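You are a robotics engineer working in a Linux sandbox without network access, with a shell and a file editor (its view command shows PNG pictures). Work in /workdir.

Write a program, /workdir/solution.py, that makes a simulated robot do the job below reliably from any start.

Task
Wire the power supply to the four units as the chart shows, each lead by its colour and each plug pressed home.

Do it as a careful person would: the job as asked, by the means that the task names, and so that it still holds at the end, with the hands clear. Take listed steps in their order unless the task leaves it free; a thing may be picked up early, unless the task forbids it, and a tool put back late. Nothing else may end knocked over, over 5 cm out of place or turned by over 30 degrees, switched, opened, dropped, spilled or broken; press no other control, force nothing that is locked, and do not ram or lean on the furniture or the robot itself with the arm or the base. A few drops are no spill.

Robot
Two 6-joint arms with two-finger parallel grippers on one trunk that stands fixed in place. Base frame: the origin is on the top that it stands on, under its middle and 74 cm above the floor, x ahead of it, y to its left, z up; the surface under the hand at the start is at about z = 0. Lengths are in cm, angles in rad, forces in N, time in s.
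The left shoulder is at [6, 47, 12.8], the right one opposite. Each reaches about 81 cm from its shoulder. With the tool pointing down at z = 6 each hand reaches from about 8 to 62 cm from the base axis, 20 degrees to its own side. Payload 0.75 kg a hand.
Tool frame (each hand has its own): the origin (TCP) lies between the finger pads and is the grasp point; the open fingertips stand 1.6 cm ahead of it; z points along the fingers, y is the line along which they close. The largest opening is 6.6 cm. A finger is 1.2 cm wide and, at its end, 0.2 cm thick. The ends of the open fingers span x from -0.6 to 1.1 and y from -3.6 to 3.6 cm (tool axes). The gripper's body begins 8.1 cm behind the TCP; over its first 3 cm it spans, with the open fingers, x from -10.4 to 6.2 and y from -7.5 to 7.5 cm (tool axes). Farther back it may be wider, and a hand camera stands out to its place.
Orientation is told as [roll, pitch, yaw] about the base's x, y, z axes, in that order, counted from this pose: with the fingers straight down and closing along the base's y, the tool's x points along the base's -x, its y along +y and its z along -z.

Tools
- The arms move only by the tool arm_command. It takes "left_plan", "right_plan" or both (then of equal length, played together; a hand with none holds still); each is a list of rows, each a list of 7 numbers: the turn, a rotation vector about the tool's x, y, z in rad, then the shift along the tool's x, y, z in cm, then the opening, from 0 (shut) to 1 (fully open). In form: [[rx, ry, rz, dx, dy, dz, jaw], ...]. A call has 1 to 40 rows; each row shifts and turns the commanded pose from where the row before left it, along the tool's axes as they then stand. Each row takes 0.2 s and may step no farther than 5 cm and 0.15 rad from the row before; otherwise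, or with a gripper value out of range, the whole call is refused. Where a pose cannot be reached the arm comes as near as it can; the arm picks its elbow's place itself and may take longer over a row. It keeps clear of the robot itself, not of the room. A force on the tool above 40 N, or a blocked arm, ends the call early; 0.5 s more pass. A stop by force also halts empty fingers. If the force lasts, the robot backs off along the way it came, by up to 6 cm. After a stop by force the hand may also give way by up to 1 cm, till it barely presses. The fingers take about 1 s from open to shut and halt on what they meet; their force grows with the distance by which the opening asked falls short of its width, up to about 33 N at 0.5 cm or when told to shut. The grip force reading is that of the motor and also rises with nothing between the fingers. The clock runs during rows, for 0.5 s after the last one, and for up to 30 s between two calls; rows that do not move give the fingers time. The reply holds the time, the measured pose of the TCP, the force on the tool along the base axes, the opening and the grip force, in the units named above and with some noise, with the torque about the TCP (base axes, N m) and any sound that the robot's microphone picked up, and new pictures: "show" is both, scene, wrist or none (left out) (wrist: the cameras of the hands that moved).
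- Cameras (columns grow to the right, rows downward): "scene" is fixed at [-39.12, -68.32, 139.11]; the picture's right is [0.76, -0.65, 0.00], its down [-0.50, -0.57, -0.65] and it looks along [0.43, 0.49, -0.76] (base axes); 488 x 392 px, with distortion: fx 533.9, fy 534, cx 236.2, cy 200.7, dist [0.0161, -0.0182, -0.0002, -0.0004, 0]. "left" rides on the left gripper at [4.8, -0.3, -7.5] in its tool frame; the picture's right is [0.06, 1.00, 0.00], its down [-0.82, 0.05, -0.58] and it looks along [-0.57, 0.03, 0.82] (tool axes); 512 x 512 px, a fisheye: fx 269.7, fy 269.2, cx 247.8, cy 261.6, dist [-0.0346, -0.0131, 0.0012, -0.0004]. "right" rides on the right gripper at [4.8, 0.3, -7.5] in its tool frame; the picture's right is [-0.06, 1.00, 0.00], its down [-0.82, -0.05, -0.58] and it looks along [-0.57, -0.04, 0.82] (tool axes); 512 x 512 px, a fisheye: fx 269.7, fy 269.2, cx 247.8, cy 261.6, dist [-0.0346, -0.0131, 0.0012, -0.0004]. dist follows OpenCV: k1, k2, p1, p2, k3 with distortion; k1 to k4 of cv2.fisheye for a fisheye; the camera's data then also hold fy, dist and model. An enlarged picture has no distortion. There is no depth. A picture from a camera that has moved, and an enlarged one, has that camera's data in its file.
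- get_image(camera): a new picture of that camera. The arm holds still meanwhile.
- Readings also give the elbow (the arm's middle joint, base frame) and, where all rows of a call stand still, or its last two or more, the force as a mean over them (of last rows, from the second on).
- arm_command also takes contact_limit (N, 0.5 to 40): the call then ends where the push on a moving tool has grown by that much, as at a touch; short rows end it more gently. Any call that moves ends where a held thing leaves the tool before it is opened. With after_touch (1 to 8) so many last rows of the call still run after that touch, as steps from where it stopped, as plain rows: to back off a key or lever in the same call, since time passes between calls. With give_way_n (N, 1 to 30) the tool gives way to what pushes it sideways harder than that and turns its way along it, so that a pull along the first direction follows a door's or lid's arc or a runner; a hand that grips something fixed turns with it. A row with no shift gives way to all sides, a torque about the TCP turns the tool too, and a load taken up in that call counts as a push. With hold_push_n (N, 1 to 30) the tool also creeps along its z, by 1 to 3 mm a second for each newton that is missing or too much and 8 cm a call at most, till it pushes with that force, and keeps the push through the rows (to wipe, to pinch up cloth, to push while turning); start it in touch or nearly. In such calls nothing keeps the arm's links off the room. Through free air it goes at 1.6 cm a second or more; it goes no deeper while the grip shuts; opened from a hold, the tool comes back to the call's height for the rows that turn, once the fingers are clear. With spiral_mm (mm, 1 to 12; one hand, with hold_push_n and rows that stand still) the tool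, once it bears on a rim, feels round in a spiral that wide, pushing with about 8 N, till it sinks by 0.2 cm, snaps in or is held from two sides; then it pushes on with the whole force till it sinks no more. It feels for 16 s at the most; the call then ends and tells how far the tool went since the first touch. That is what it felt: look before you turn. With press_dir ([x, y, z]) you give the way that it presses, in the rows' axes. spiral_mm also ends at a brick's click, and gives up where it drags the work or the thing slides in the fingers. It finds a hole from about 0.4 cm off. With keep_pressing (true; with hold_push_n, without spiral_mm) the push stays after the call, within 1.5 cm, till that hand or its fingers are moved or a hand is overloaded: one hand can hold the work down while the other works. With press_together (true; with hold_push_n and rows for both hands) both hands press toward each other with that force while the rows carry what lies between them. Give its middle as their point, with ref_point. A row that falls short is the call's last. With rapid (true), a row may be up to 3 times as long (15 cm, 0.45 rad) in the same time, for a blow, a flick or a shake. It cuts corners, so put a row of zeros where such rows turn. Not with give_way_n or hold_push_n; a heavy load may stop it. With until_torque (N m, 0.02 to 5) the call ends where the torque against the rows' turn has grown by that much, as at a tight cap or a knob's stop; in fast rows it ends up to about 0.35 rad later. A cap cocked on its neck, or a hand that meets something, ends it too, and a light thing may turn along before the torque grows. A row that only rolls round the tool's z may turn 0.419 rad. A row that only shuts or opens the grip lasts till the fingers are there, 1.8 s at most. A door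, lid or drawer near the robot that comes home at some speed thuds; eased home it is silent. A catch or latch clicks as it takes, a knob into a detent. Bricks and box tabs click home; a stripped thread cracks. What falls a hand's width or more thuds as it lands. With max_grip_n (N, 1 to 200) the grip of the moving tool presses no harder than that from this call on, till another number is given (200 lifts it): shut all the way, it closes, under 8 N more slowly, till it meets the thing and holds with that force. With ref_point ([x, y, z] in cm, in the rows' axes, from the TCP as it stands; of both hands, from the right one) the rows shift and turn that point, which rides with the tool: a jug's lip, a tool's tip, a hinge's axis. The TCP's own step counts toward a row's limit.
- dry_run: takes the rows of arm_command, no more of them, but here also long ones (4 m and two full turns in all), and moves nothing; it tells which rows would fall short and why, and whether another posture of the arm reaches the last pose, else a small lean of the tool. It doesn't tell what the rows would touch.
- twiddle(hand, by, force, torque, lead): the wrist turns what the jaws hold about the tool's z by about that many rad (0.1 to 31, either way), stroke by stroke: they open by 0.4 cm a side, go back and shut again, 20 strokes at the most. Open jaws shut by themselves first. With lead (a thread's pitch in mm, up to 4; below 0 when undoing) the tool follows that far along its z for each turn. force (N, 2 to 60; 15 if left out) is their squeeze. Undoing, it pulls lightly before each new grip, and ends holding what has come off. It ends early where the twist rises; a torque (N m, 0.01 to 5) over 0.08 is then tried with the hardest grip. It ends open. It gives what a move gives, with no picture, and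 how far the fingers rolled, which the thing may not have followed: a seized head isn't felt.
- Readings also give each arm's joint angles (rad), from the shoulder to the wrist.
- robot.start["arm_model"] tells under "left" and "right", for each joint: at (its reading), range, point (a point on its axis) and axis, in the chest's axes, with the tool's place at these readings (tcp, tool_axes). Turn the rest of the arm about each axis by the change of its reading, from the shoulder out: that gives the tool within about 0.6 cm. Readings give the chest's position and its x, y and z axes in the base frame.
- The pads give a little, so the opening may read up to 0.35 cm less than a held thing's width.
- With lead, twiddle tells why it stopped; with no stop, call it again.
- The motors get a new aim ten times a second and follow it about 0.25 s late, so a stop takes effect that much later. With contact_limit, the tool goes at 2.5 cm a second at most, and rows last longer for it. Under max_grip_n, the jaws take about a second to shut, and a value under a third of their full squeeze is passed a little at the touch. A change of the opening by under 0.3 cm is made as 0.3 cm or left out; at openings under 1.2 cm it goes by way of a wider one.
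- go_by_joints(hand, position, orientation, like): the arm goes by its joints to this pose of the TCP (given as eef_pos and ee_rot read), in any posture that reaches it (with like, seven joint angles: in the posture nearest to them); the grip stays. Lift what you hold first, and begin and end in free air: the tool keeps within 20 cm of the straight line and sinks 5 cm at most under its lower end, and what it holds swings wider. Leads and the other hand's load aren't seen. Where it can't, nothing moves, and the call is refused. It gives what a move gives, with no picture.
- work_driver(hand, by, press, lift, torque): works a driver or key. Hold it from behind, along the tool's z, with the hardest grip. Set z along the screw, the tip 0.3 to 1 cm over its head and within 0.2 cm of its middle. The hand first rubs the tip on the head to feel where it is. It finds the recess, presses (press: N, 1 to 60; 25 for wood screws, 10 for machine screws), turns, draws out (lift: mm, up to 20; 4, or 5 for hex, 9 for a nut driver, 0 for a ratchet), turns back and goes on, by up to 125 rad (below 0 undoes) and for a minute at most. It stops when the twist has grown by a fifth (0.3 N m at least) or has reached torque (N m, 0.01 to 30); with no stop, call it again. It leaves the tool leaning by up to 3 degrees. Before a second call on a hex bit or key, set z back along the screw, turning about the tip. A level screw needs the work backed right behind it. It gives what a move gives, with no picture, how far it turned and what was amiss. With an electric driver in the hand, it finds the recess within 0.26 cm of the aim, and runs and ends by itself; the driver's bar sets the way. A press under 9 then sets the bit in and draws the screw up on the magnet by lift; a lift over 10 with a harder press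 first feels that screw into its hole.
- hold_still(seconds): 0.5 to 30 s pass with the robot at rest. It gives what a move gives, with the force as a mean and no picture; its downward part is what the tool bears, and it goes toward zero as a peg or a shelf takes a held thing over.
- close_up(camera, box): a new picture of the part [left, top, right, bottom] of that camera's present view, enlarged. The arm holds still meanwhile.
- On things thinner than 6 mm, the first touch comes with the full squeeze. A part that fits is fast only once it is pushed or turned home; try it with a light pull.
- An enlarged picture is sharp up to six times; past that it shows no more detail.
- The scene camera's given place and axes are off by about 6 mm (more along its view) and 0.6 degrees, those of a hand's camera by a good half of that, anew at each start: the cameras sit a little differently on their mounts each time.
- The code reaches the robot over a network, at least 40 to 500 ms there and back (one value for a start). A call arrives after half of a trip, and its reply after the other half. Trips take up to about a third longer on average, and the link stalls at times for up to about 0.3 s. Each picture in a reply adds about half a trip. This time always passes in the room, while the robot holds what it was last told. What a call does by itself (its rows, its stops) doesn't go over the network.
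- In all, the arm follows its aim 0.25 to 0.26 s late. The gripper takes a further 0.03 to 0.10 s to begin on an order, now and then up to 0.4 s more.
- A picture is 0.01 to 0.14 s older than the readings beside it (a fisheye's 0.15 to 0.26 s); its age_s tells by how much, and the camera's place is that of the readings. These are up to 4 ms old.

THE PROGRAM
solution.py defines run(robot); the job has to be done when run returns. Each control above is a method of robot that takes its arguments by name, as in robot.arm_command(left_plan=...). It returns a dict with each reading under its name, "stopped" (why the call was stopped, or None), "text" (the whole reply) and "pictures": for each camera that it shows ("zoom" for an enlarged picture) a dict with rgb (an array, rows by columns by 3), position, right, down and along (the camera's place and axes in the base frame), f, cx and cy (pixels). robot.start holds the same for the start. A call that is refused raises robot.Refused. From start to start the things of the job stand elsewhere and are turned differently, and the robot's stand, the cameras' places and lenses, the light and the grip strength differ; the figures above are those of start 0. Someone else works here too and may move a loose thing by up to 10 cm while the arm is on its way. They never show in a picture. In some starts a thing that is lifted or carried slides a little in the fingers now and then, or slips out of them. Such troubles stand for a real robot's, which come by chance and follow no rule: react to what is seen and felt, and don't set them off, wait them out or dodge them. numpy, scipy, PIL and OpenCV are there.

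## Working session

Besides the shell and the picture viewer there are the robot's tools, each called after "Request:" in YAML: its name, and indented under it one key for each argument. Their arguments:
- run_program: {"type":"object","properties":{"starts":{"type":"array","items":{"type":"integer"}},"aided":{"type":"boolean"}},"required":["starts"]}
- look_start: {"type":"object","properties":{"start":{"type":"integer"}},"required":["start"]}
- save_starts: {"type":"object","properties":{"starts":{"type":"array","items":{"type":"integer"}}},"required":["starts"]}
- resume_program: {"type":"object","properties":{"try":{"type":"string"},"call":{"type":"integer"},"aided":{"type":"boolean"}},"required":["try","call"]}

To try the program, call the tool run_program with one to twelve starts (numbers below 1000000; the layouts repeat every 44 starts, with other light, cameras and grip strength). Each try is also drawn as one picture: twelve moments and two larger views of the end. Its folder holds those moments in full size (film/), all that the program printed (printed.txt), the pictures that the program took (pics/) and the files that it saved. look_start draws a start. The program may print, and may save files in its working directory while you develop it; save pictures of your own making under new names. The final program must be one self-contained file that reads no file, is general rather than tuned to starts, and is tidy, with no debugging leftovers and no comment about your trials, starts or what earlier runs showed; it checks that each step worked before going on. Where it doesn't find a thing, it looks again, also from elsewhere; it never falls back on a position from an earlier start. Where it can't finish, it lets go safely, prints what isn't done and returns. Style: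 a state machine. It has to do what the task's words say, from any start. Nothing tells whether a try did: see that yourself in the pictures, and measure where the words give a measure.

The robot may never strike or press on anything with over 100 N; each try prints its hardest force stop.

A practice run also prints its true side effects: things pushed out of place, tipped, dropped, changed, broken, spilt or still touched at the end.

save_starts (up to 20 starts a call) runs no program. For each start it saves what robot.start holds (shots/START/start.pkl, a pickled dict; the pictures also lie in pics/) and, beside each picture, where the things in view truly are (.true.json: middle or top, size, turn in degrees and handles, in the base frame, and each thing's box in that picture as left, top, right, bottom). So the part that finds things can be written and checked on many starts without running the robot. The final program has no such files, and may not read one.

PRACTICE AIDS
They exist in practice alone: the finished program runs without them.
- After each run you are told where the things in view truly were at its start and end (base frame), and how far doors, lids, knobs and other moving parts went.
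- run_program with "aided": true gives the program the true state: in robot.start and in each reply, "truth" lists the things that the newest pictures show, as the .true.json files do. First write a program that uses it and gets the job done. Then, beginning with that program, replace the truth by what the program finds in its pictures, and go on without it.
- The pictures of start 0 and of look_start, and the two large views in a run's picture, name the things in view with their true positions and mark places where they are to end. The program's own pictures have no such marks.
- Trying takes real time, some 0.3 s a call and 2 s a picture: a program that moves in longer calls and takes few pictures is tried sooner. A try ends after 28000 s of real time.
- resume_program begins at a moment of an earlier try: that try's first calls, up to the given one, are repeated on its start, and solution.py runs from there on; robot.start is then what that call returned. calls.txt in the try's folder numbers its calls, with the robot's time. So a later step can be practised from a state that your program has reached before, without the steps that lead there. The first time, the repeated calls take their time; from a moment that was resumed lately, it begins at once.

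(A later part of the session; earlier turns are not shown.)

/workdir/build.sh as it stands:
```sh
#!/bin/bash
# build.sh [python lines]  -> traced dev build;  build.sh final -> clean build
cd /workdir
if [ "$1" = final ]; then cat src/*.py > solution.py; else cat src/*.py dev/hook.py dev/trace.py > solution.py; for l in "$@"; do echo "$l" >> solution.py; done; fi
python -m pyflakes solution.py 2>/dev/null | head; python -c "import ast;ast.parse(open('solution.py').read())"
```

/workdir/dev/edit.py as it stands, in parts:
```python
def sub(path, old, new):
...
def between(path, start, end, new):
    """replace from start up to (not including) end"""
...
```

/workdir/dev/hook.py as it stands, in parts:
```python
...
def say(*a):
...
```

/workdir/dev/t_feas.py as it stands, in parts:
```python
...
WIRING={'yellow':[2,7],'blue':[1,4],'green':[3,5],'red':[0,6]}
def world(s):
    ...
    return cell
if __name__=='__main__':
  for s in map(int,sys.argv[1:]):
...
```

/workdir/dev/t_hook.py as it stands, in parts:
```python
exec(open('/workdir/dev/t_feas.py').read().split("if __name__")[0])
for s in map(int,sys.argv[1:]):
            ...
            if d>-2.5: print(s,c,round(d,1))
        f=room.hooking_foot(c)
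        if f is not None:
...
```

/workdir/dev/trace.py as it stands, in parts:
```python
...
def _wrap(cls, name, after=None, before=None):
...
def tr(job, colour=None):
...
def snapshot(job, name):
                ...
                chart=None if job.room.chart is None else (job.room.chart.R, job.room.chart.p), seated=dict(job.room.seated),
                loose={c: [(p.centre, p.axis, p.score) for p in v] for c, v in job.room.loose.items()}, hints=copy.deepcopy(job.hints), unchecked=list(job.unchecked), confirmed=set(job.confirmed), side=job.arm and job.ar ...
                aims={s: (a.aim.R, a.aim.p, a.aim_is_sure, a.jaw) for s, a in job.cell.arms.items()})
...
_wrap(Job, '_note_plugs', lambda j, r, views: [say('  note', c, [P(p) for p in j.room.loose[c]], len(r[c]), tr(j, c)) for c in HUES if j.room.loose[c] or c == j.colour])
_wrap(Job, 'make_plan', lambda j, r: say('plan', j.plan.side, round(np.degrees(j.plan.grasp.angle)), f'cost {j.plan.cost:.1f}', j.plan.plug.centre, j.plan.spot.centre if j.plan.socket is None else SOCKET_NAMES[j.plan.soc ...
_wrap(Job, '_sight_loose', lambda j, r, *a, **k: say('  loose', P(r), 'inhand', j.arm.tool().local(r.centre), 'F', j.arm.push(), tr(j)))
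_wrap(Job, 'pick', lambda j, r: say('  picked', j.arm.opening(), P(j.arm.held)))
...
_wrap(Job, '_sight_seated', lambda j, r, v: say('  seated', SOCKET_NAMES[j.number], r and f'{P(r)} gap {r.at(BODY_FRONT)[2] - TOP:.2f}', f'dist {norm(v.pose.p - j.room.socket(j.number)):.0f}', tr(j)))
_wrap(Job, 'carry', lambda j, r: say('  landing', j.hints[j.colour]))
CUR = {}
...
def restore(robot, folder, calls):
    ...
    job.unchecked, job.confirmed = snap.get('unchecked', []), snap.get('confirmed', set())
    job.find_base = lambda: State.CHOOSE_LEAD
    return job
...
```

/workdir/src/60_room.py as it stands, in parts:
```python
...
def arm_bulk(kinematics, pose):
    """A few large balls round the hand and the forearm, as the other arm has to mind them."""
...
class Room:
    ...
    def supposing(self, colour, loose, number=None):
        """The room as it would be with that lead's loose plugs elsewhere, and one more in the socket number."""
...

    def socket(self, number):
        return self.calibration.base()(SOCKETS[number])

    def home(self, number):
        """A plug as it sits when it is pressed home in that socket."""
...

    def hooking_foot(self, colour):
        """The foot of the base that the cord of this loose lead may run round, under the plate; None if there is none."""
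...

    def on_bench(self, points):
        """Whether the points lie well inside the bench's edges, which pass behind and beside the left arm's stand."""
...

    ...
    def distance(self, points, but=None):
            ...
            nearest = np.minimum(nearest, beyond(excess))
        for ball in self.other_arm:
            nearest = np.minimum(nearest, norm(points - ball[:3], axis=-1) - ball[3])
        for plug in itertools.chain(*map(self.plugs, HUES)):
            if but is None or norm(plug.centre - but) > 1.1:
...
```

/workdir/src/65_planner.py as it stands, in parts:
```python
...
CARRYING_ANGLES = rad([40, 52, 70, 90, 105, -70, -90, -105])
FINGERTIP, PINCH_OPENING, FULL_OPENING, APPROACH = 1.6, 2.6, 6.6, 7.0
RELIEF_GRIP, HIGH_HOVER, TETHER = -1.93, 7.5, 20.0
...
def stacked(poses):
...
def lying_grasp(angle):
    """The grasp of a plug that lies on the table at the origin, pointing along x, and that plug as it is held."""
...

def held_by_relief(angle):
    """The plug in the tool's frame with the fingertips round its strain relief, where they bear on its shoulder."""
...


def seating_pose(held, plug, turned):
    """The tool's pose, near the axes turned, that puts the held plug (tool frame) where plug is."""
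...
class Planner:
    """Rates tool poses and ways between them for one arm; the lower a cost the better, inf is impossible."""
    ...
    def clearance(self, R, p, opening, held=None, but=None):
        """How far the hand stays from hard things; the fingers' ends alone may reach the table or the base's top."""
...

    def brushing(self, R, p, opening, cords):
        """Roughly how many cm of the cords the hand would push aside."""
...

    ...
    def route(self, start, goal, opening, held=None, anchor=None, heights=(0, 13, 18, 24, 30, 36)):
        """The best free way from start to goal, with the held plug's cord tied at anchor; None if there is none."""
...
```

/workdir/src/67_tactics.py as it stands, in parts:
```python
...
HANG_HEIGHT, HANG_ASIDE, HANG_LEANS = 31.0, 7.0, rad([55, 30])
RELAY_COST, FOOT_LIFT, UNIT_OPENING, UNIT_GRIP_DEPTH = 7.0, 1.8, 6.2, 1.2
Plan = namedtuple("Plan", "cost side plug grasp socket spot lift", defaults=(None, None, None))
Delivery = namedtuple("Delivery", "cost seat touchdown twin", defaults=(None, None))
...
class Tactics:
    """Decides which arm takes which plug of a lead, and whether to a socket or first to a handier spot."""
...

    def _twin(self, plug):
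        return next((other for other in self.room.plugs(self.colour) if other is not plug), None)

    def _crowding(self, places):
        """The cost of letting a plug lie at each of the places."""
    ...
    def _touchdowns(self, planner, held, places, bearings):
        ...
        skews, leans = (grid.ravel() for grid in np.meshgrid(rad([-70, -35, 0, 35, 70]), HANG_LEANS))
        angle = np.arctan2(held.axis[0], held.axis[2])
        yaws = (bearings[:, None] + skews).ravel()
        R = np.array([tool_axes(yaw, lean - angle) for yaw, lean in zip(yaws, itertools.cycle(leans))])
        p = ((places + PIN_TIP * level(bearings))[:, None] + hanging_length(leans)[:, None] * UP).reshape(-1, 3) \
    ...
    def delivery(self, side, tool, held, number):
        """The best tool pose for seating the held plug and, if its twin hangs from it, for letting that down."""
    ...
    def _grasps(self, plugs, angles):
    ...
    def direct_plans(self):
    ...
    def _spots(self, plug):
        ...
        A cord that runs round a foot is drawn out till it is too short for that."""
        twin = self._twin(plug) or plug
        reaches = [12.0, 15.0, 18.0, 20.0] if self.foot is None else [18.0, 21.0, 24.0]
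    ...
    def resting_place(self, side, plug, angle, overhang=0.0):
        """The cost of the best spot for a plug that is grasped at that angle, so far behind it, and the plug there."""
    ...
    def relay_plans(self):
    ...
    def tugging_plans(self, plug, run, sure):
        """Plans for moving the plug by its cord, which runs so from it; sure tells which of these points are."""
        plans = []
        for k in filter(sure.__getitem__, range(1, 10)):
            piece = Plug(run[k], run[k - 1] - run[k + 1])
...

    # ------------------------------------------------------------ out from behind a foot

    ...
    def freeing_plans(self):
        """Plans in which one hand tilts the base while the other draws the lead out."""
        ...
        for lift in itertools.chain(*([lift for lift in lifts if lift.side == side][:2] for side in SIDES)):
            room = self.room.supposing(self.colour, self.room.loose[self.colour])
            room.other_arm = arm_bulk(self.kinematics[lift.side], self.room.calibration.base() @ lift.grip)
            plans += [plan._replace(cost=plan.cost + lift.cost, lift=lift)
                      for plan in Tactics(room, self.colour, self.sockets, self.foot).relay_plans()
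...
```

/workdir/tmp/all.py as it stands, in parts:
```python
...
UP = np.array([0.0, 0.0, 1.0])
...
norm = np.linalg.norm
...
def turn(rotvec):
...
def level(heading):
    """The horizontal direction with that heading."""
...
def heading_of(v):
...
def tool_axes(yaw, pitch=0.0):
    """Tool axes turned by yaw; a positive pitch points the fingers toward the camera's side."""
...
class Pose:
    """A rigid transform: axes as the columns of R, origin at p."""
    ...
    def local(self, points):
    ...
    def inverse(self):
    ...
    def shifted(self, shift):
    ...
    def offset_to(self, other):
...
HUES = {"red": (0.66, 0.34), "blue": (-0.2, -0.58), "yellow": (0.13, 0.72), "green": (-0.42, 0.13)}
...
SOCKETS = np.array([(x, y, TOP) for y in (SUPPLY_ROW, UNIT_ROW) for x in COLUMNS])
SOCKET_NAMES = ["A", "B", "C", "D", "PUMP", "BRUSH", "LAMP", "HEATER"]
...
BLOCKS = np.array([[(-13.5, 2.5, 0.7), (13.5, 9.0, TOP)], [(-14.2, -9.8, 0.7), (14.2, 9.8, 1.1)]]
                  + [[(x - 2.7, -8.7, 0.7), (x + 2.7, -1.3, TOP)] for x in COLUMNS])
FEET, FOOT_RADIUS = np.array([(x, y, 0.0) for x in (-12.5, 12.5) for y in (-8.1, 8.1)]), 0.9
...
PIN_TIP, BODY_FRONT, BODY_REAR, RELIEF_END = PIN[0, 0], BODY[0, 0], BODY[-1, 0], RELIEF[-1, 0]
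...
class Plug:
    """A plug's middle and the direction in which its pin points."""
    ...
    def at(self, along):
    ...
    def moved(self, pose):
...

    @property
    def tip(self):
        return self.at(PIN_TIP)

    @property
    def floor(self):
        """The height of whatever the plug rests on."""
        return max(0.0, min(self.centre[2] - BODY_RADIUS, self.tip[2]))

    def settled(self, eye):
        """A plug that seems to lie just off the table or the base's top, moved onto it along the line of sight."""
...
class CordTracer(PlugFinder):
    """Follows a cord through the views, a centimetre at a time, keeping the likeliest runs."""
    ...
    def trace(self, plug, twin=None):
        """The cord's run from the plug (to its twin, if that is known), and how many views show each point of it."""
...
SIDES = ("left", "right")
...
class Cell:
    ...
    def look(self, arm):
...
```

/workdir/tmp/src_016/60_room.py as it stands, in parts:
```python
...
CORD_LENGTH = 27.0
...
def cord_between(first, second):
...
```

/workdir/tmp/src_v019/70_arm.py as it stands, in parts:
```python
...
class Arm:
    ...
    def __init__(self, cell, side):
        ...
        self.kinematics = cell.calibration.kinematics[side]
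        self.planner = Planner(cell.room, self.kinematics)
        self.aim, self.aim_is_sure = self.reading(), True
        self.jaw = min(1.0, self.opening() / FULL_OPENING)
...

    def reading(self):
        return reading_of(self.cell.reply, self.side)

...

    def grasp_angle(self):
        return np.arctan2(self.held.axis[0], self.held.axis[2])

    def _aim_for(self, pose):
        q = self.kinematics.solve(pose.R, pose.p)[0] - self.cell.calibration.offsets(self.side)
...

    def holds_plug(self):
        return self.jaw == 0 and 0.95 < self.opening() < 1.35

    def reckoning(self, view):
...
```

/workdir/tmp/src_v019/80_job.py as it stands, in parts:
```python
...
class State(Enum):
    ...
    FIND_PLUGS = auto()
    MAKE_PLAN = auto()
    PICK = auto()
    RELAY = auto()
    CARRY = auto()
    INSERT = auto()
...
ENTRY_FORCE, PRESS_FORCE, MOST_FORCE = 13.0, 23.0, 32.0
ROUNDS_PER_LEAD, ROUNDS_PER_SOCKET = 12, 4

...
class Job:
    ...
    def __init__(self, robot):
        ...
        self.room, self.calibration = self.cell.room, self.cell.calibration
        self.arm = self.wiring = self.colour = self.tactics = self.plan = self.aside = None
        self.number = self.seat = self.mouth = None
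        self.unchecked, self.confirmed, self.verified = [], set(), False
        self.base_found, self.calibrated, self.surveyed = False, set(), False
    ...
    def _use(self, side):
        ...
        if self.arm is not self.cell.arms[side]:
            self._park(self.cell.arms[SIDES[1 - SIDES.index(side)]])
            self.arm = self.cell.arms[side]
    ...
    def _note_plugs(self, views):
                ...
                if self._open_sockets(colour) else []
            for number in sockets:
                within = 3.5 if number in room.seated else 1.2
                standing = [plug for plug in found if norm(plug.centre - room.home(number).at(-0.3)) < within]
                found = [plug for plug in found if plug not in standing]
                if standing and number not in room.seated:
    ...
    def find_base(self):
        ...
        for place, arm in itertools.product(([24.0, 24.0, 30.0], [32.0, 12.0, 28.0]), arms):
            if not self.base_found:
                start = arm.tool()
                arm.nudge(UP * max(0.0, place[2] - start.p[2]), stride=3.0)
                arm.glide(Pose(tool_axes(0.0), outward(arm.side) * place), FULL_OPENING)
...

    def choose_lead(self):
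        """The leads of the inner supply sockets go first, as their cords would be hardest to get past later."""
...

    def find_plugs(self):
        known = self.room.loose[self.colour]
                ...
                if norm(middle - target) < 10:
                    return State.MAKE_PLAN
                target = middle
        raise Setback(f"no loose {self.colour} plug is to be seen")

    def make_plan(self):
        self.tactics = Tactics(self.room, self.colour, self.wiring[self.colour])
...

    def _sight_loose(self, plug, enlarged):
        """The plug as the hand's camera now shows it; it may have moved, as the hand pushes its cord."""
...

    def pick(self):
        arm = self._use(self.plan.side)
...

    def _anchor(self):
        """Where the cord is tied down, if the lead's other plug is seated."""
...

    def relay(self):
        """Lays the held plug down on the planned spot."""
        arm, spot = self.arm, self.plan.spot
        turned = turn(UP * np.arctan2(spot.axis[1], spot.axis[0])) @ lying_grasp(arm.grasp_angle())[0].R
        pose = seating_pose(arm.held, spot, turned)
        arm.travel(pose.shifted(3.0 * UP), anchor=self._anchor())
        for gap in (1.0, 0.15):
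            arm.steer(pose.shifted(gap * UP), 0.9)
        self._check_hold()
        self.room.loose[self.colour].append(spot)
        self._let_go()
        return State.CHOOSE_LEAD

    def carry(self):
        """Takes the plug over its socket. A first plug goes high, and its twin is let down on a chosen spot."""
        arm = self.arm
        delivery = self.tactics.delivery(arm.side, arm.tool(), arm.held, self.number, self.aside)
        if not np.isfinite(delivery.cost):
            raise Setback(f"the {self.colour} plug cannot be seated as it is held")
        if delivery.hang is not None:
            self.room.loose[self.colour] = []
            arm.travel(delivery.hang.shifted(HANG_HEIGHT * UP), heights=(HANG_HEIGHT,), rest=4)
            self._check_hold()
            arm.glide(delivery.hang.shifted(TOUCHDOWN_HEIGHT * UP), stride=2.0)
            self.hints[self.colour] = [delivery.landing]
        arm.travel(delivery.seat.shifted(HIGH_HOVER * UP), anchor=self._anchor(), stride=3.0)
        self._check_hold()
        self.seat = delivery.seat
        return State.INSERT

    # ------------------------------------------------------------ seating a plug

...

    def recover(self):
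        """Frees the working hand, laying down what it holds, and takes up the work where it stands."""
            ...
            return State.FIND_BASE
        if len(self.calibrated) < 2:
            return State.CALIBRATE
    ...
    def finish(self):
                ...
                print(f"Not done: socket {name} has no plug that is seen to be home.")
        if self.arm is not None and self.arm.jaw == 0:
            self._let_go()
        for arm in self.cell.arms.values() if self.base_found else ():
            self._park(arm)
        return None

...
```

View /workdir/start0/pics/000_scene.png

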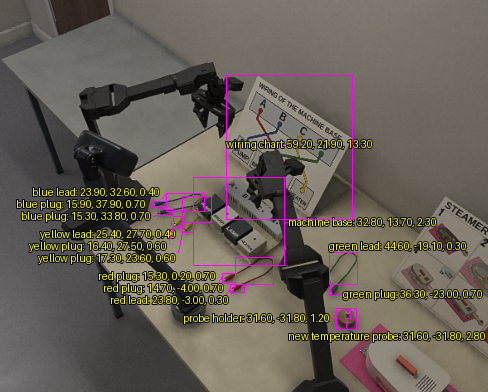

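```bash
cd /workdir && cat > tmp/ed.py <<'EOF'
exec(open('/workdir/dev/edit.py').read())
# ---- room
sub('src/60_room.py', '''    def socket(self, number):
''', '''    def beside(self, kinematics, pose):
        """The room with that arm in it, its tool at pose."""
        room = copy.copy(self)
        room.other_arm = arm_bulk(kinematics, pose)
        return room

    def socket(self, number):
''')
between('src/60_room.py', '    def hooking_foot(self, colour):', '    def on_bench', '''    def twin(self, colour, plug):
        return next((other for other in self.plugs(colour) if other is not plug), None)

    def foot_within(self, run, margin):
        """The foot of the base that stands inside the cord's loop or within margin of it; None if there is none."""
        for foot in self.calibration.base()(FEET):
            inside = cv2.pointPolygonTest(run[:, None, :2].astype(np.float32), foot[:2].tolist(), True)
            if inside > -margin and norm(run[[0, -1]] - foot, axis=1).sum() < CORD_LENGTH and run[:, 2].min() < 2:
                return foot
        return None

    def under_plate(self, points):
        return np.all(np.abs(self.calibration.base().local(points)) < BLOCKS[1, 1], axis=-1)

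''')
sub('src/60_room.py', '''        for ball in self.other_arm:
            nearest = np.minimum(nearest, norm(points - ball[:3], axis=-1) - ball[3])
''', '''        to_arm = cdist(points.reshape(-1, 3), self.other_arm[:, :3]) - self.other_arm[:, 3]
        nearest = np.minimum(nearest, to_arm.min(axis=1, initial=np.inf).reshape(nearest.shape))
''')
# ---- tactics
sub('src/67_tactics.py', '''Plan = namedtuple("Plan", "cost side plug grasp socket spot lift", defaults=(None, None, None))''',
 '''Plan = namedtuple("Plan", "cost side plug grasp socket spot lift overhang", defaults=(None, None, None, 0.0))''')
sub('src/67_tactics.py', '''    def _twin(self, plug):
        return next((other for other in self.room.plugs(self.colour) if other is not plug), None)

''', '')
sub('src/67_tactics.py', 'twin = self._twin(plug) or plug', 'twin = self.room.twin(self.colour, plug) or plug')
between('src/67_tactics.py', '        for k in filter(sure.__getitem__', '    # ------------------------------------------------------------ out from', '''        for k in np.flatnonzero(sure[1:10]) + 1:
            piece, overhang = Plug(run[k], run[k - 1] - run[k + 1]), k - RELIEF_END
            for side, _, grasp in self._grasps([piece], CARRYING_ANGLES[1:]):
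                cost, spot = self.resting_place(side, plug, grasp.angle, overhang)
                if spot is not None:
                    plans.append(Plan(grasp.cost + cost + 0.4 * k, side, plug, grasp, spot=spot, overhang=overhang))
        return plans

''')
sub('src/67_tactics.py', '''            room = self.room.supposing(self.colour, self.room.loose[self.colour])
            room.other_arm = arm_bulk(self.kinematics[lift.side], self.room.calibration.base() @ lift.grip)
''', '''            room = self.room.beside(self.kinematics[lift.side], self.room.calibration.base() @ lift.grip)
''')
sub('src/67_tactics.py', "    angle = np.arctan2(held.axis[0], held.axis[2])\n        yaws", "    yaws")
sub('src/67_tactics.py', "lean - angle) for yaw", "lean - grasp_angle(held)) for yaw")
sub('src/65_planner.py', '''def held_by_relief(angle):''', '''def grasp_angle(held):
    return np.arctan2(held.axis[0], held.axis[2])


def held_by_relief(angle):''')
sub('src/65_planner.py', '''    def brushing(self''', '''    def drop(self, pose, opening, held):
        """How far the hand can sink from pose before it or the held plug meets something."""
        depths = np.arange(0.0, pose.p[2] + 1, 0.5)
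        gaps = self.clearance(*stacked([pose.shifted(-depth * UP) for depth in depths]), opening, held)
        return depths[np.argmax(gaps < 1.5)]

    def brushing(self''')
# ---- arm
sub('src/70_arm.py', '''        self.planner = Planner(cell.room, self.kinematics)
''', '')
sub('src/70_arm.py', '''    def reading(self):
''', '''    @property
    def other(self):
        return self.cell.arms[SIDES[1 - SIDES.index(self.side)]]

    @property
    def planner(self):
        return Planner(self.cell.room.beside(self.other.kinematics, self.other.tool()), self.kinematics)

    def reading(self):
''')
sub('src/70_arm.py', '''    def grasp_angle(self):
        return np.arctan2(self.held.axis[0], self.held.axis[2])

''', '')
sub('src/70_arm.py', '''    def holds_plug(self):
        return self.jaw == 0 and 0.95 < self.opening() < 1.35
''', '''    def holds(self, thinnest=0.1, thickest=FULL_OPENING):
        return self.jaw == 0 and thinnest < self.opening() < thickest

    def holds_plug(self):
        return self.holds(0.95, 1.35)
''')
# ---- job
J='src/80_job.py'
sub(J, '''    MAKE_PLAN = auto()
    PICK = auto()
    RELAY = auto()
''', '''    CHECK_CORD = auto()
    MAKE_PLAN = auto()
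    PLAN_TUG = auto()
    PICK = auto()
    PINCH_CORD = auto()
    RAISE_BASE = auto()
    RELAY = auto()
    LOWER_BASE = auto()
''')
sub(J, 'ROUNDS_PER_LEAD, ROUNDS_PER_SOCKET = 12, 4', 'ROUNDS_PER_LEAD, ROUNDS_PER_SOCKET, MOST_SETBACKS = 16, 4, 40')
sub(J, '''                state = None if state is State.FINISH else State.RECOVER if self.rounds["setbacks"] < 40 \\
                    else State.FINISH
''', '''                fallback = State.RECOVER if self.rounds["setbacks"] < MOST_SETBACKS else State.FINISH
                state = None if state is State.FINISH else fallback
''')
sub(J, '''self.plan = self.aside = None
        self.number = self.seat = self.mouth = None
''', '''self.plan = None
        self.number = self.seat = self.mouth = self.hold_on_base = None
        self.unhooked, self.failed_grasps = set(), []
''')
sub(J, "self._park(self.cell.arms[SIDES[1 - SIDES.index(side)]])", "self._park(self.cell.arms[side].other)")
sub(J, '''            for number in sockets:
                if len(found) > wanted and number in room.seated:
                    self._doubt(number)
''', '')
between(J, '    def choose_lead(self):', '    def find_plugs', '''    def _may_be_hooked(self, colour):
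        """Whether the lead lies so that its cord could run round one of the base's feet, and would tear if pulled."""
        plugs = self.room.loose[colour]
        if colour in self.unhooked or len(self._open_sockets(colour)) < 2:
            return False
        return len(plugs) < 2 or self.room.foot_within(cord_between(*plugs), 3.5) is not None

    def choose_lead(self):
        """Hooked leads are freed first. Then come those of the inner supply sockets, the hardest to get at later."""
        if self.unchecked:
            return State.INSPECT
        waiting = [colour for colour in HUES if self._open_sockets(colour) and self.rounds[colour] < ROUNDS_PER_LEAD]
        if not waiting:
            return State.VERIFY

        def rank(colour):
            x = SOCKETS[self.wiring[colour][0], 0]
            return (self.rounds[colour] // 8, not self._may_be_hooked(colour), len(self._open_sockets(colour)),
                    abs(x), -x)

        self.colour = min(waiting, key=rank)
        self.rounds[self.colour] += 1
        self.verified = False
        return State.FIND_PLUGS

''')
sub(J, '''                    return State.MAKE_PLAN
                target = middle''', '''                    return State.CHECK_CORD if self._may_be_hooked(self.colour) else State.MAKE_PLAN
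                target = middle''')
between(J, '    def make_plan(self):', '    def _sight_loose', '''    def _trace_cord(self):
        """For each loose plug of the lead, the run of the cord from it and which of its points are seen twice."""
        room, colour = self.room, self.colour
        target = np.mean([plug.at(RELIEF_END - 4) for plug in room.loose[colour]], axis=0)
        views = self.cell.look_round(self._nearest_arm(target), target, 24.0, count=3)
        if not self._note_plugs(views)[colour]:
            raise Setback(f"the {colour} plug is not where it was")
        tracer = CordTracer(views, colour, self.calibration.base())
        for plug in room.loose[colour]:
            run, sightings = tracer.trace(plug, room.twin(colour, plug))
            yield plug, run, sightings > 1

    def _misses_near(self, plan, within_turn):
        offsets = [plan.grasp.pose.offset_to(pose) for pose in self.failed_grasps]
        return sum(norm(offset[:3]) < 2.0 and norm(offset[3:]) < within_turn for offset in offsets)

    def _adopt(self, plans):
        """Takes the cheapest plan, shunning grasps that have failed; returns whether there is one."""
        plans = [plan for plan in plans if self._misses_near(plan, np.pi) < 3]
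        self.plan = min(plans, key=lambda plan: plan.cost + 4 * self._misses_near(plan, 0.4), default=None)
        return self.plan is not None

    def check_cord(self):
        """Follows the cord and, if it runs round a foot under the base's plate, plans how to free it."""
        room, colour = self.room, self.colour
        _, run, sure = next(self._trace_cord())
        if sure.mean() < 0.35 and len(room.loose[colour]) == 2:
            run = cord_between(*room.loose[colour])
        foot = room.foot_within(run, 1.6)
        if foot is None or room.under_plate(run).sum() < 4:
            self.unhooked.add(colour)
            return State.CHOOSE_LEAD
        self.tactics = Tactics(room, colour, self.wiring[colour], foot)
        if not self._adopt(self.tactics.freeing_plans()):
            raise Setback(f"the {colour} cord is caught behind a foot of the base")
        return State.PICK

    def make_plan(self):
        self.tactics = Tactics(self.room, self.colour, self.wiring[self.colour])
        plans = self.tactics.direct_plans()
        if not self._adopt(plans) or self.plan.cost > 11:
            plans += [plan._replace(cost=plan.cost + 20 * (plan.cost > RELAY_COST))
                      for plan in self.tactics.relay_plans()]
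        return State.PICK if self._adopt(plans) else State.PLAN_TUG

    def plan_tug(self):
        """A plug that the fingers cannot get round is to be moved by its cord."""
        if not self._adopt([plan for traced in self._trace_cord() for plan in self.tactics.tugging_plans(*traced)]):
            self.failed_grasps.clear()
            raise Setback(f"the {self.colour} lead is out of the hands' reach")
        return State.PINCH_CORD

''')
between(J, '    def pick(self):', '    def _anchor', '''    def _take_up(self, held, height):
        """Notes that the planned grasp has come off, and lifts the plug."""
        self.failed_grasps.pop()
        self.arm.held, self.number = held, self.plan.socket
        self.rounds["aims"] = self.rounds["rescues"] = 0
        self.room.loose[self.colour].remove(self.plan.plug)
        self.hints[self.colour] = [self.plan.plug.centre]
        self.arm.nudge(height * UP, stride=2.0)

    def pick(self):
        self.failed_grasps.append(self.plan.grasp.pose)
        arm = self._use(self.plan.side)
        arm.travel(backed(self.plan.grasp.pose, APPROACH), PINCH_OPENING)
        held = self._reach_round().moved(arm.tool().inverse())
        arm.grip(0.0)
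        if not arm.holds_plug():
            raise Setback(f"the fingers did not close on the {self.colour} plug alone")
        self._take_up(held, 4.0)
        self._check_hold()
        if self.plan.socket is not None:
            return State.CARRY
        return State.RELAY if self.plan.lift is None else State.RAISE_BASE

    def pinch_cord(self):
        """Takes the cord near the plug, which from then on is taken to stand straight out from the fingers."""
        grasp, overhang = self.plan.grasp, self.plan.overhang
        self.failed_grasps.append(grasp.pose)
        arm = self._use(self.plan.side)
        arm.travel(backed(grasp.pose, APPROACH), PINCH_OPENING)
        goal = arm.reckoning(self.cell.look(arm)) @ grasp.pose
        for gap in (3.0, 1.5, 0.3, -0.4):
            arm.steer(backed(goal, gap), 0.9)
        arm.grip(0.0)
        if not arm.holds(thickest=0.7):
            raise Setback(f"the fingers did not close on the {self.colour} cord alone")
        axis = np.array([np.sin(grasp.angle), 0.0, np.cos(grasp.angle)])
        self._take_up(Plug(UP + overhang * axis, axis), overhang + 4.0)
        return State.RELAY

    def raise_base(self):
        """The other hand takes one of the units and tilts the base, till the foot is clear of the cord."""
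        helper, lift = self.arm.other, self.plan.lift
        self.hold_on_base = self.calibration.base() @ lift.grip
        helper.travel(self.hold_on_base.shifted(APPROACH * UP), UNIT_OPENING)
        for gaps in ((2.5,), (1.6, 1.4, 0.5, 0.0)):
            base = helper.reckoning(self.cell.look(helper)) @ self.calibration.base()
            for gap in gaps:
                helper.steer((base @ lift.grip).shifted(gap * UP), 0.9)
        helper.grip(0.0)
        self.hold_on_base = helper.tool()
        if not helper.holds(5.2, 6.0):
            raise Setback("the fingers did not close on the unit")
        raised = base @ lift.tilt @ base.inverse() @ self.hold_on_base
        helper.lean(-12.0, np.zeros(6))
        for _ in range(8):
            helper.steer(raised.shifted(0.2 * UP), 0.6, stride=0.6)
            if helper.tool().p[2] > raised.p[2] - 0.15 and helper.holds(5.2):
                return State.RELAY
        raise Setback("the base does not lift")

    def lower_base(self):
        helper = self.arm.other
        if helper.holds():
            helper.glide(self.hold_on_base, stride=0.4)
        if helper.tool().p[2] < self.hold_on_base.p[2] + 4:
            helper.relax()
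            helper.grip(UNIT_OPENING)
            helper.nudge(APPROACH * UP, stride=2.0)
        self.hold_on_base = None
        self._park(helper)
        return State.FIND_PLUGS

    def _check_hold(self):
        if not self.arm.holds_plug():
            raise Setback(f"the {self.colour} plug has slipped in the fingers")

''')
between(J, '    def relay(self):', '    # ------------------------------------------------------------ seating a plug', '''    def relay(self):
        """Lays the held plug down on the planned spot."""
        arm, spot, overhang = self.arm, self.plan.spot, self.plan.overhang
        turned = turn(UP * heading_of(spot.axis)) @ lying_grasp(grasp_angle(arm.held))[0].R
        pose = seating_pose(arm.held, spot, turned)
        arm.travel(pose.shifted((3.0 + overhang) * UP + 0.5 * overhang * spot.axis), anchor=self._anchor(), stride=2.5)
        for gap in (1.0, 0.15):
            arm.steer(pose.shifted(gap * UP), 0.9)
        self.room.loose[self.colour].append(spot)
        self._let_go()
        return State.CHOOSE_LEAD if self.hold_on_base is None else State.LOWER_BASE

    def carry(self):
        """Takes the plug over its socket. A first plug goes high, and its twin is let down on a chosen spot."""
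        arm, anchor = self.arm, self._anchor()
        cost, self.seat, touchdown, twin = self.tactics.delivery(arm.side, arm.tool(), arm.held, self.number)
        if np.isinf(cost):
            raise Setback(f"the {self.colour} plug cannot be seated as it is held")
        if touchdown is not None:
            self.room.loose[self.colour] = []
            self.hints[self.colour].insert(0, twin.centre)
            arm.travel(touchdown.shifted((HANG_HEIGHT - touchdown.p[2]) * UP), heights=(HANG_HEIGHT,), stride=3.0, rest=5)
            self._check_hold()
            arm.glide(touchdown, stride=1.0)
            self.room.loose[self.colour], anchor = [twin], twin.at(RELIEF_END)
        arm.travel(self.seat.shifted(HIGH_HOVER * UP), anchor=anchor, stride=2.5)
        self._check_hold()
        return State.INSERT

''')
between(J, '    def recover(self):', '        if not self.base_found:\n            return State.FIND_BASE', '''    def _clear_hand(self):
        """Lets down what the working hand still holds, and takes the hand away from the work."""
        arm = self.arm
        if arm.held is not None and arm.holds():
            arm.nudge(-arm.planner.drop(arm.tool(), arm.opening(), arm.held) * UP, stride=2.0)
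        if arm.tool().p[2] < 12 or arm.jaw == 0:
            self._let_go()

    def recover(self):
        """Frees the hands, laying down what they hold, and takes up the work where it stands."""
        arm = self.arm
        if arm is None:
            return State.FIND_BASE
        if arm.held is not None:
            self.hints[self.colour].insert(0, arm.tool().p * [1, 1, 0])
            self.rounds["rescues"] += 1
            if arm.holds() and self.rounds["rescues"] < 3:
                arm.relax()
                arm.nudge(3.0 * UP, stride=2.0)
                spot = self.tactics.resting_place(arm.side, arm.plug(), grasp_angle(arm.held), self.plan.overhang)[1]
                self.plan = self.plan._replace(spot=spot if self.plan.lift is None else self.plan.plug)
                if self.plan.spot is not None:
                    return State.RELAY
        self._clear_hand()
        if self.hold_on_base is not None:
            return State.LOWER_BASE
''')
sub(J, '''        if not self.base_found:
            return State.FIND_BASE
        if len(self.calibrated) < 2:''', '''        if len(self.calibrated) < 2:''')
sub(J, '''        if arm is None:
            return State.FIND_BASE
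''', '''        if arm is None:
            return State.CALIBRATE if self.base_found else State.FIND_BASE
''')
sub(J, '''        if self.arm is not None and self.arm.jaw == 0:
            self._let_go()
''', '''        if self.arm is not None and self.arm.jaw == 0:
            self._clear_hand()
        if self.hold_on_base is not None:
            self.lower_base()
''')
# ---- trace
T='dev/trace.py'
between(T, "_wrap(Job, 'make_plan'", "_wrap(Job, '_sight_loose'", '''def show_plan(j, r):
    p = j.plan
    if r in (State.PICK, State.PINCH_CORD): say('plan', p.side, round(np.degrees(p.grasp.angle)), f'cost {p.cost:.1f}', j.colour, p.plug.centre, p.spot.centre if p.socket is None else SOCKET_NAMES[p.socket], f'overhang {p.overhang:.1f}' if p.overhang else '', f'LIFT {p.lift.side} {p.lift.grip.p}' if p.lift else '')
for _n in ('make_plan', 'plan_tug', 'check_cord'): _wrap(Job, _n, show_plan)
_wrap(CordTracer, 'trace', lambda t, r, *a: say('  traced', ''.join(map(str, r[1])), 'under', np.all(np.abs(t.base.local(r[0])) < BLOCKS[1, 1], axis=-1).sum(), 'foot', max(round(cv2.pointPolygonTest(r[0][:, None, :2].astype(np.float32), f[:2].tolist(), True), 1) for f in t.base(FEET))))
def peek(j, label):
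    if j.cell.robot.truth:
        j.cell.robot.get_image(camera='scene'); say('  ', label, [(t['centre'], t['yaw'], t['tilt']) for t in j.cell.robot.things('machine base')], tr(j))
_wrap(Job, 'raise_base', lambda j, r: (say('  raised', j.arm.other.tool().p - j.hold_on_base.p, j.cell.reply[j.arm.other.side + '_contact_force'], j.arm.other.opening()), peek(j, 'base up')), lambda j: peek(j, 'base before'))
_wrap(Job, 'lower_base', lambda j, r: peek(j, 'base down'))
''')
sub(T, "_wrap(Job, 'carry', lambda j, r: say('  landing', j.hints[j.colour]))", "_wrap(Job, 'carry', lambda j, r: j.room.loose[j.colour] and (say('  landing', P(j.room.loose[j.colour][0])), peek(j, 'landed')))")
sub(T, "unchecked=list(job.unchecked),", "unchecked=list(job.unchecked), unhooked=set(job.unhooked),")
sub(T, "    job.find_base = lambda", "    job.unhooked = snap.get('unhooked', set())\n    job.find_base = lambda")
EOF
python tmp/ed.py && grep -n "grasp_angle\|hooking_foot\|aside" src/*.py | head -20
cat > dev/t_tac.py <<'EOF'
exec(open('/workdir/dev/t_feas.py').read().split("if __name__")[0])
rng=np.random.default_rng(0)
def desc(p): return f"{p.side[0].upper()} {np.degrees(p.grasp.angle):.0f} c{p.cost:.1f} "+(SOCKET_NAMES[p.socket] if p.socket is not None else f"relay {p.plug.centre[:2].round()}>{p.spot.centre[:2].round()}")
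for s in map(int,sys.argv[1:]):
    cell=world(s); room=cell.room; t0=time.time(); print('start',s,cell.calibration.x[24:]); B=cell.calibration.base()
    for c,socks in WIRING.items():
        line=[]
        for k in range(6):
            if all(n in room.seated for n in socks): break
            T=Tactics(room,c,socks); plans=T.direct_plans(); plans+=T.relay_plans() if min([p.cost for p in plans],default=99)>11 else []
            if not plans: line.append('STUCK'); break
            p=min(plans,key=lambda p:(p.socket is None and p.cost>RELAY_COST,p.cost)); o=SIDES[1-SIDES.index(p.side)]
            P=Planner(T.cleared.beside(T.kinematics[o],Pose(tool_axes(0.0), outward(o) * [30.0, 44.0, 30.0])),T.kinematics[p.side])
            held=p.plug.moved(p.grasp.pose.inverse()); up=p.grasp.pose.shifted(4*UP)
            if p.socket is None:
                room.loose[c]=[p.spot if x is p.plug else x for x in room.loose[c]]; continue
            d=T.delivery(p.side,p.grasp.pose,held,p.socket)
            if d.touchdown is not None:
                ok=P.route(up,d.touchdown.shifted((HANG_HEIGHT-d.touchdown.p[2])*UP),1.2,held,heights=(HANG_HEIGHT,)) is not None
                w=P.route(d.touchdown,d.seat.shifted(7.5*UP),1.2,held,anchor=d.twin.at(RELIEF_END)); ok2=w is not None
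                hd=heading_of(d.twin.axis)+rng.normal()*.4
                room.loose[c]=[Plug(d.twin.centre+[*rng.normal(size=2)*1.2,0],level(hd))]; line[-1]+=f' land{B.local(d.twin.centre)[:2].round()}'+(f' n{len(w)}' if ok and ok2 else f' NOROUTE{ok,ok2}')
            else:
                ok=P.route(up,d.seat.shifted(7.5*UP),1.2,held,anchor=room.home(sum(socks)-p.socket).at(RELIEF_END)) is not None
                room.loose[c]=[]; line[-1]+='' if ok else ' NOROUTE'
            room.seated[p.socket]=c
        print('  ',c,' | '.join(line))
    print('   %.0f s'%(time.time()-t0))
EOF
(python dev/t_tac.py 0 1 2 3 4 5 6 7 8 9 > tmp/a.txt 2>&1 &  python dev/t_tac.py 10 11 12 13 14 15 16 17 18 19 > tmp/b.txt 2>&1; wait); cat tmp/a.txt tmp/b.txt
```

```text
src/65_planner.py:38:def grasp_angle(held):
src/65_planner.py:105:        """Roughly how many cm of the cords the hand would push aside."""
src/67_tactics.py:5:# A plug that is held this high and leans makes its cord fall to the lower side; the twin hangs free, this far aside.
src/67_tactics.py:82:        R = np.array([tool_axes(yaw, lean - grasp_angle(held)) for yaw, lean in zip(yaws, itertools.cycle(leans))])
src/80_job.py:418:        turned = turn(UP * heading_of(spot.axis)) @ lying_grasp(grasp_angle(arm.held))[0].R
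src/80_job.py:503:        for ahead, aside in PECKS[:3 if self.rounds["aims"] == 1 else None]:
src/80_job.py:504:            place = self.mouth + ahead * np.cross(closing, UP) + aside * closing
src/80_job.py:643:                spot = self.tactics.resting_place(arm.side, arm.plug(), grasp_angle(arm.held), self.plan.overhang)[1]
start 0 [32.8  13.7  -1.57]
Traceback (most recent call last):
  File "/workdir/dev/t_tac.py", line 22, in <module>
    room.loose[c]=[Plug(d.twin.centre+[*rng.normal(size=2)*1.2,0],level(hd))]; line[-1]+=f' land{B.local(d.twin.centre)[:2].round()}'+(f' n{len(w)}' if ok and ok2 else f' NOROUTE{ok,ok2}')
                                                                               ~~~~^^^^
IndexError: list index out of range
start 10 [33.9  13.8  -1.57]
Traceback (most recent call last):
  File "/workdir/dev/t_tac.py", line 22, in <module>
    room.loose[c]=[Plug(d.twin.centre+[*rng.normal(size=2)*1.2,0],level(hd))]; line[-1]+=f' land{B.local(d.twin.centre)[:2].round()}'+(f' n{len(w)}' if ok and ok2 else f' NOROUTE{ok,ok2}')
                                                                               ~~~~^^^^
IndexError: list index out of range
```

```bash
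cd /workdir && sed -i 's/; o=SIDES\[1-SIDES.index(p.side)\]/; o=SIDES[1-SIDES.index(p.side)]; line.append(desc(p))/' dev/t_tac.py && (python dev/t_tac.py 0 1 2 3 4 5 6 7 8 9 > tmp/a.txt 2>&1 &  python dev/t_tac.py 10 11 12 13 14 15 16 17 18 19 > tmp/b.txt 2>&1; wait); cat tmp/a.txt tmp/b.txt
```

```text
start 0 [32.8  13.7  -1.57]
   yellow L 52 c4.9 HEATER land[  0. -20.] n13 | L 64 c5.1 C
   blue L 52 c4.3 PUMP land[-29.  -4.] n10 | L 58 c5.0 B
   green R 52 c7.8 D land[23. -8.] n14 | R 64 c7.5 BRUSH
   red L 58 c7.2 A land[-19. -11.] n12 | L 64 c4.0 LAMP
   5 s
start 1 [31.2  13.8  -1.47]
   yellow L 52 c5.9 HEATER land[ -1. -19.] n13 | L 52 c3.6 C
   blue L 64 c5.9 PUMP land[-29.  -2.] n12 | L 52 c4.7 B
   green R 52 c7.8 D land[22. -9.] n14 | L 64 c5.1 BRUSH
   red R 52 c9.0 LAMP land[22. -1.] n10 | L 52 c3.9 A
   4 s
start 2 [36.9  12.3  -1.61]
   yellow L 52 c4.5 HEATER land[  1. -21.] n14 | L 64 c4.5 C
   blue L 52 c4.2 PUMP land[-27.   5.] n10 | L 52 c3.2 B
   green R 44 c7.3 D land[ 20. -11.] n17 | R 52 c3.4 BRUSH
   red L 64 c8.2 A land[-19. -11.] n12 | L 58 c3.3 LAMP
   5 s
start 3 [37.1  12.5  -1.57]
   yellow L 52 c5.2 HEATER land[ -4. -17.] n16 | L 58 c3.6 C
   blue L 52 c4.5 PUMP land[-29.  -4.] n11 | L 52 c3.6 B
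   green R 44 c7.9 D land[ 19. -11.] n17 | L 64 c3.8 BRUSH
   red L 64 c8.6 A land[-19. -11.] n14 | L 64 c4.3 LAMP
   5 s
start 4 [32.9  11.1  -1.61]
   yellow L 52 c5.7 HEATER land[ -3. -18.] n15 | L 64 c6.5 C
   blue L 52 c4.9 B land[-22.   5.] n15 | L 64 c3.3 PUMP
   green R 52 c6.7 D land[ 20. -11.] n13 | R 52 c3.1 BRUSH
   red R 52 c9.5 LAMP land[22. -3.] n14 | L 58 c5.2 A
   5 s
start 5 [33.36 13.51 -1.55]
   yellow L 52 c4.8 HEATER land[  0. -20.] n13 | L 58 c4.0 C
   blue L 52 c4.4 B land[-22.   6.] n14 | L 64 c3.8 PUMP
   green R 52 c7.5 D land[23. -8.] n14 | R 64 c6.2 BRUSH
   red L 58 c7.5 A land[-20. -11.] n13 | L 64 c3.3 LAMP
   5 s
start 6 [32.58 19.97 -1.5 ]
   yellow L 52 c4.9 HEATER land[ -1. -20.] n13 | L 64 c5.4 C
   blue L 52 c4.5 PUMP land[-29.  -3.] n10 | L 52 c3.3 B
   green L 64 c8.6 BRUSH land[-22.  -3.] n12 | L 90 c6.8 relay [31. 42.]>[13. 14.] | R 52 c2.9 D
   red R -105 c5.1 relay [38. -3.]>[21. -3.] | L 52 c7.7 LAMP land[ -3. -22.] n11 | L 58 c3.5 A
   8 s
start 7 [29.46 20.01 -1.55]
   yellow L 52 c5.0 HEATER land[ -4. -17.] n14 | L 52 c2.8 C
   blue L 52 c4.4 B land[-22.   6.] n14 | L 58 c2.8 PUMP
   green R 52 c8.4 D land[ 19. -11.] n10 | L 64 c4.2 BRUSH
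   red R -105 c5.5 relay [36. -1.]>[20. -1.] | L 52 c7.8 LAMP land[ -2. -22.] n11 | L 58 c4.1 A
   7 s
start 8 [25.7  13.4  -1.47]
   yellow L 58 c8.0 C land[22.  4.] n9 | R 64 c4.0 HEATER
   blue L 58 c6.7 B land[-22.   3.] n15 | L 64 c3.2 PUMP
   green R 52 c8.3 D land[25. -6.] n15 | L 64 c4.6 BRUSH
   red L 52 c8.3 A land[-21. -10.] n16 | L 64 c5.6 LAMP
   5 s
start 9 [36.31 14.11 -1.64]
   yellow L 52 c6.0 HEATER land[ 16. -22.] n9 | L 58 c5.7 C
   blue L 52 c4.5 PUMP land[-29.  -5.] n10 | L 58 c5.2 B
   green L 52 c7.3 BRUSH land[-22.  -5.] n12 | L 90 c6.6 relay [32. 38.]>[15. 13.] | R 52 c3.1 D
   red R 58 c9.6 LAMP land[ -0. -23.] n11 | L 64 c4.2 A
   6 s
start 10 [33.9  13.8  -1.57]
   yellow L 52 c4.8 HEATER land[  0. -20.] n13 | L 64 c5.5 C
   blue L 52 c4.5 PUMP land[-29.  -4.] n10 | L 58 c5.5 B
   green R 44 c7.6 D land[ 19. -11.] n17 | L 64 c6.8 BRUSH
   red L 64 c8.7 A land[-19. -11.] n13 | L 64 c4.0 LAMP
   5 s
start 11 [29.4   8.3  -1.61]
   yellow L 52 c5.9 HEATER land[ -3. -18.] n15 | L 64 c4.3 C
   blue L 52 c4.2 PUMP land[-24.   9.] n11 | L 52 c3.0 B
   green R 44 c6.9 D land[27. -3.] n14 | R 64 c5.6 BRUSH
   red R 44 c7.7 LAMP land[22. -3.] n15 | L 52 c4.0 A
   5 s
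start 12 [30.   14.6  -1.57]
   yellow L 52 c4.9 HEATER land[ -4. -17.] n14 | L 64 c6.0 C
   blue L 52 c4.5 B land[-22.   6.] n14 | L 64 c3.5 PUMP
   green R 90 c4.8 relay [ 33. -14.]>[ 17. -14.] | R 52 c7.9 D land[26. -4.] n16 | R 58 c4.2 BRUSH
   red L 58 c6.9 A land[-19. -11.] n11 | L 58 c3.3 LAMP
   7 s
start 13 [38.7   7.4  -1.68]
   yellow L 52 c6.2 HEATER land[  2. -21.] n12 | L 58 c4.6 C
   blue L 52 c4.7 PUMP land[-29.  -1.] n10 | L 52 c3.9 B
   green R 44 c8.0 D land[ 21. -10.] n16 | R 64 c5.8 BRUSH
   red R 58 c9.1 LAMP land[22. -2.] n13 | R -90 c6.8 relay [ 36. -12.]>[16.  5.] | L 52 c3.1 A
   6 s
start 14 [33.8   9.7  -1.68]
   yellow L 64 c7.6 HEATER land[  2. -21.] n13 | L 64 c3.9 C
   blue L 52 c4.3 PUMP land[-27.   4.] n10 | L 52 c2.9 B
   green R 52 c7.1 D land[25. -6.] n13 | R 52 c3.3 BRUSH
   red R 52 c8.0 LAMP land[22. -2.] n13 | L 58 c5.1 A
   5 s
start 15 [34.9  10.4  -1.66]
   yellow L 52 c4.6 HEATER land[ -2. -18.] n15 | L 58 c3.7 C
   blue L 52 c4.3 PUMP land[-27.   4.] n10 | L 52 c4.0 B
   green R 44 c7.8 D land[ 21. -10.] n16 | L 64 c3.8 BRUSH
   red R 44 c7.7 LAMP land[22. -2.] n16 | R 90 c6.8 relay [ 31. -11.]>[ 31. -13.] | L 52 c3.4 A
   6 s
start 16 [38.5  11.   -1.68]
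   yellow L 52 c7.1 HEATER land[  2. -21.] n14 | L 64 c5.1 C
   blue L 52 c4.5 PUMP land[-29.  -1.] n10 | L 52 c3.4 B
   green R 90 c4.9 relay [ 41. -18.]>[ 27. -20.] | R 52 c7.3 D land[ 21. -10.] n14 | R 64 c5.0 BRUSH
   red R 58 c8.8 LAMP land[  0. -23.] n10 | L 64 c4.3 A
   5 s
start 17 [34.   12.7  -1.59]
   yellow L 64 c9.1 HEATER land[  1. -21.] n13 | L 52 c3.2 C
   blue L 52 c4.9 B land[-22.   0.] n16 | L 64 c3.2 PUMP
   green R 44 c7.0 D land[ 20. -11.] n16 | R 58 c4.3 BRUSH
   red L 64 c9.2 A land[-19. -11.] n13 | L 64 c4.8 LAMP
   4 s
start 18 [27.4  11.8  -1.54]
   yellow L 52 c4.9 HEATER land[ -4. -17.] n14 | L 64 c5.2 C
   blue L 52 c4.3 B land[-22.   6.] n14 | L 64 c3.2 PUMP
   green R 58 c7.4 D land[23. -8.] n13 | L 64 c4.7 BRUSH
   red R 58 c10.3 LAMP land[20.  5.] n12 | L 64 c8.2 A
   5 s
start 19 [36.8  13.5  -1.54]
   yellow L 58 c6.9 HEATER land[ -4. -17.] n16 | L 52 c2.5 C
   blue L 52 c4.2 PUMP land[-26.   6.] n10 | L 58 c4.4 B
   green R 44 c8.4 D land[23. -8.] n15 | R 64 c8.3 BRUSH
   red L 58 c6.6 A land[-20. -11.] n12 | L 52 c2.8 LAMP
   5 s
```

```bash
cd /workdir && sed -i 's/f=room.hooking_foot(c)/f=room.foot_within(cord_between(*room.loose[c]),1.3) if len(room.loose[c])==2 else None/' dev/t_hook.py && python dev/t_hook.py 0 2 5 8 13 19 && for r in runs/019*; do tail -1 $r/say.txt | cut -c1-20; done; ./build.sh "STOP['seated']=2" "STOP['calls']=350"
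```

```text
0 red -2.4
0 yellow 0.7
    28 6.0 left 70 [ -9.9 -15.5   0.6] -> [  3.8  -24.71   0.64] lift right [ 0.    0.34 -0.94] 1.1 2.6s
2 red 1.9
    26 4.5 right 90 [ 10.07 -16.06   0.7 ] -> [ 29.71 -28.27   0.64] lift left [ 0.  0. -1.] 0.8 2.6s
5 red 0.6
    26 3.8 right 90 [ 13.11 -17.59   0.7 ] -> [ 29.41 -27.66   0.64] lift left [ 0.  0. -1.] 0.8 2.3s
8 yellow 1.6
    24 7.6 left -90 [-13.66 -16.16   0.7 ] -> [-33.81  -0.27   0.64] lift right [ 0.  0. -1.] 0.8 1.9s
13 red 1.1
    8 5.9 right 90 [21.14 -2.1   0.7 ] -> [ 26.92 -16.93   0.64] lift left [-0.    0.34 -0.94] 1.4 2.4s
19 red 1.3
    26 4.4 right 90 [  9.13 -19.23   0.7 ] -> [ 24.1  -26.48   0.64] lift left [ 0.  0. -1.] 0.8 2.4s
19 yellow -0.4
    25 4.1 left 90 [ -7.89 -19.74   0.7 ] -> [  0.15 -30.89   0.64] lift right [ 0.    0.34 -0.94] 1.2 2.4s
[522] snaps [(32, 0)
[524] snaps [(30, 0)
[461] snaps [(30, 0)
[521] snaps [(30, 0)
```

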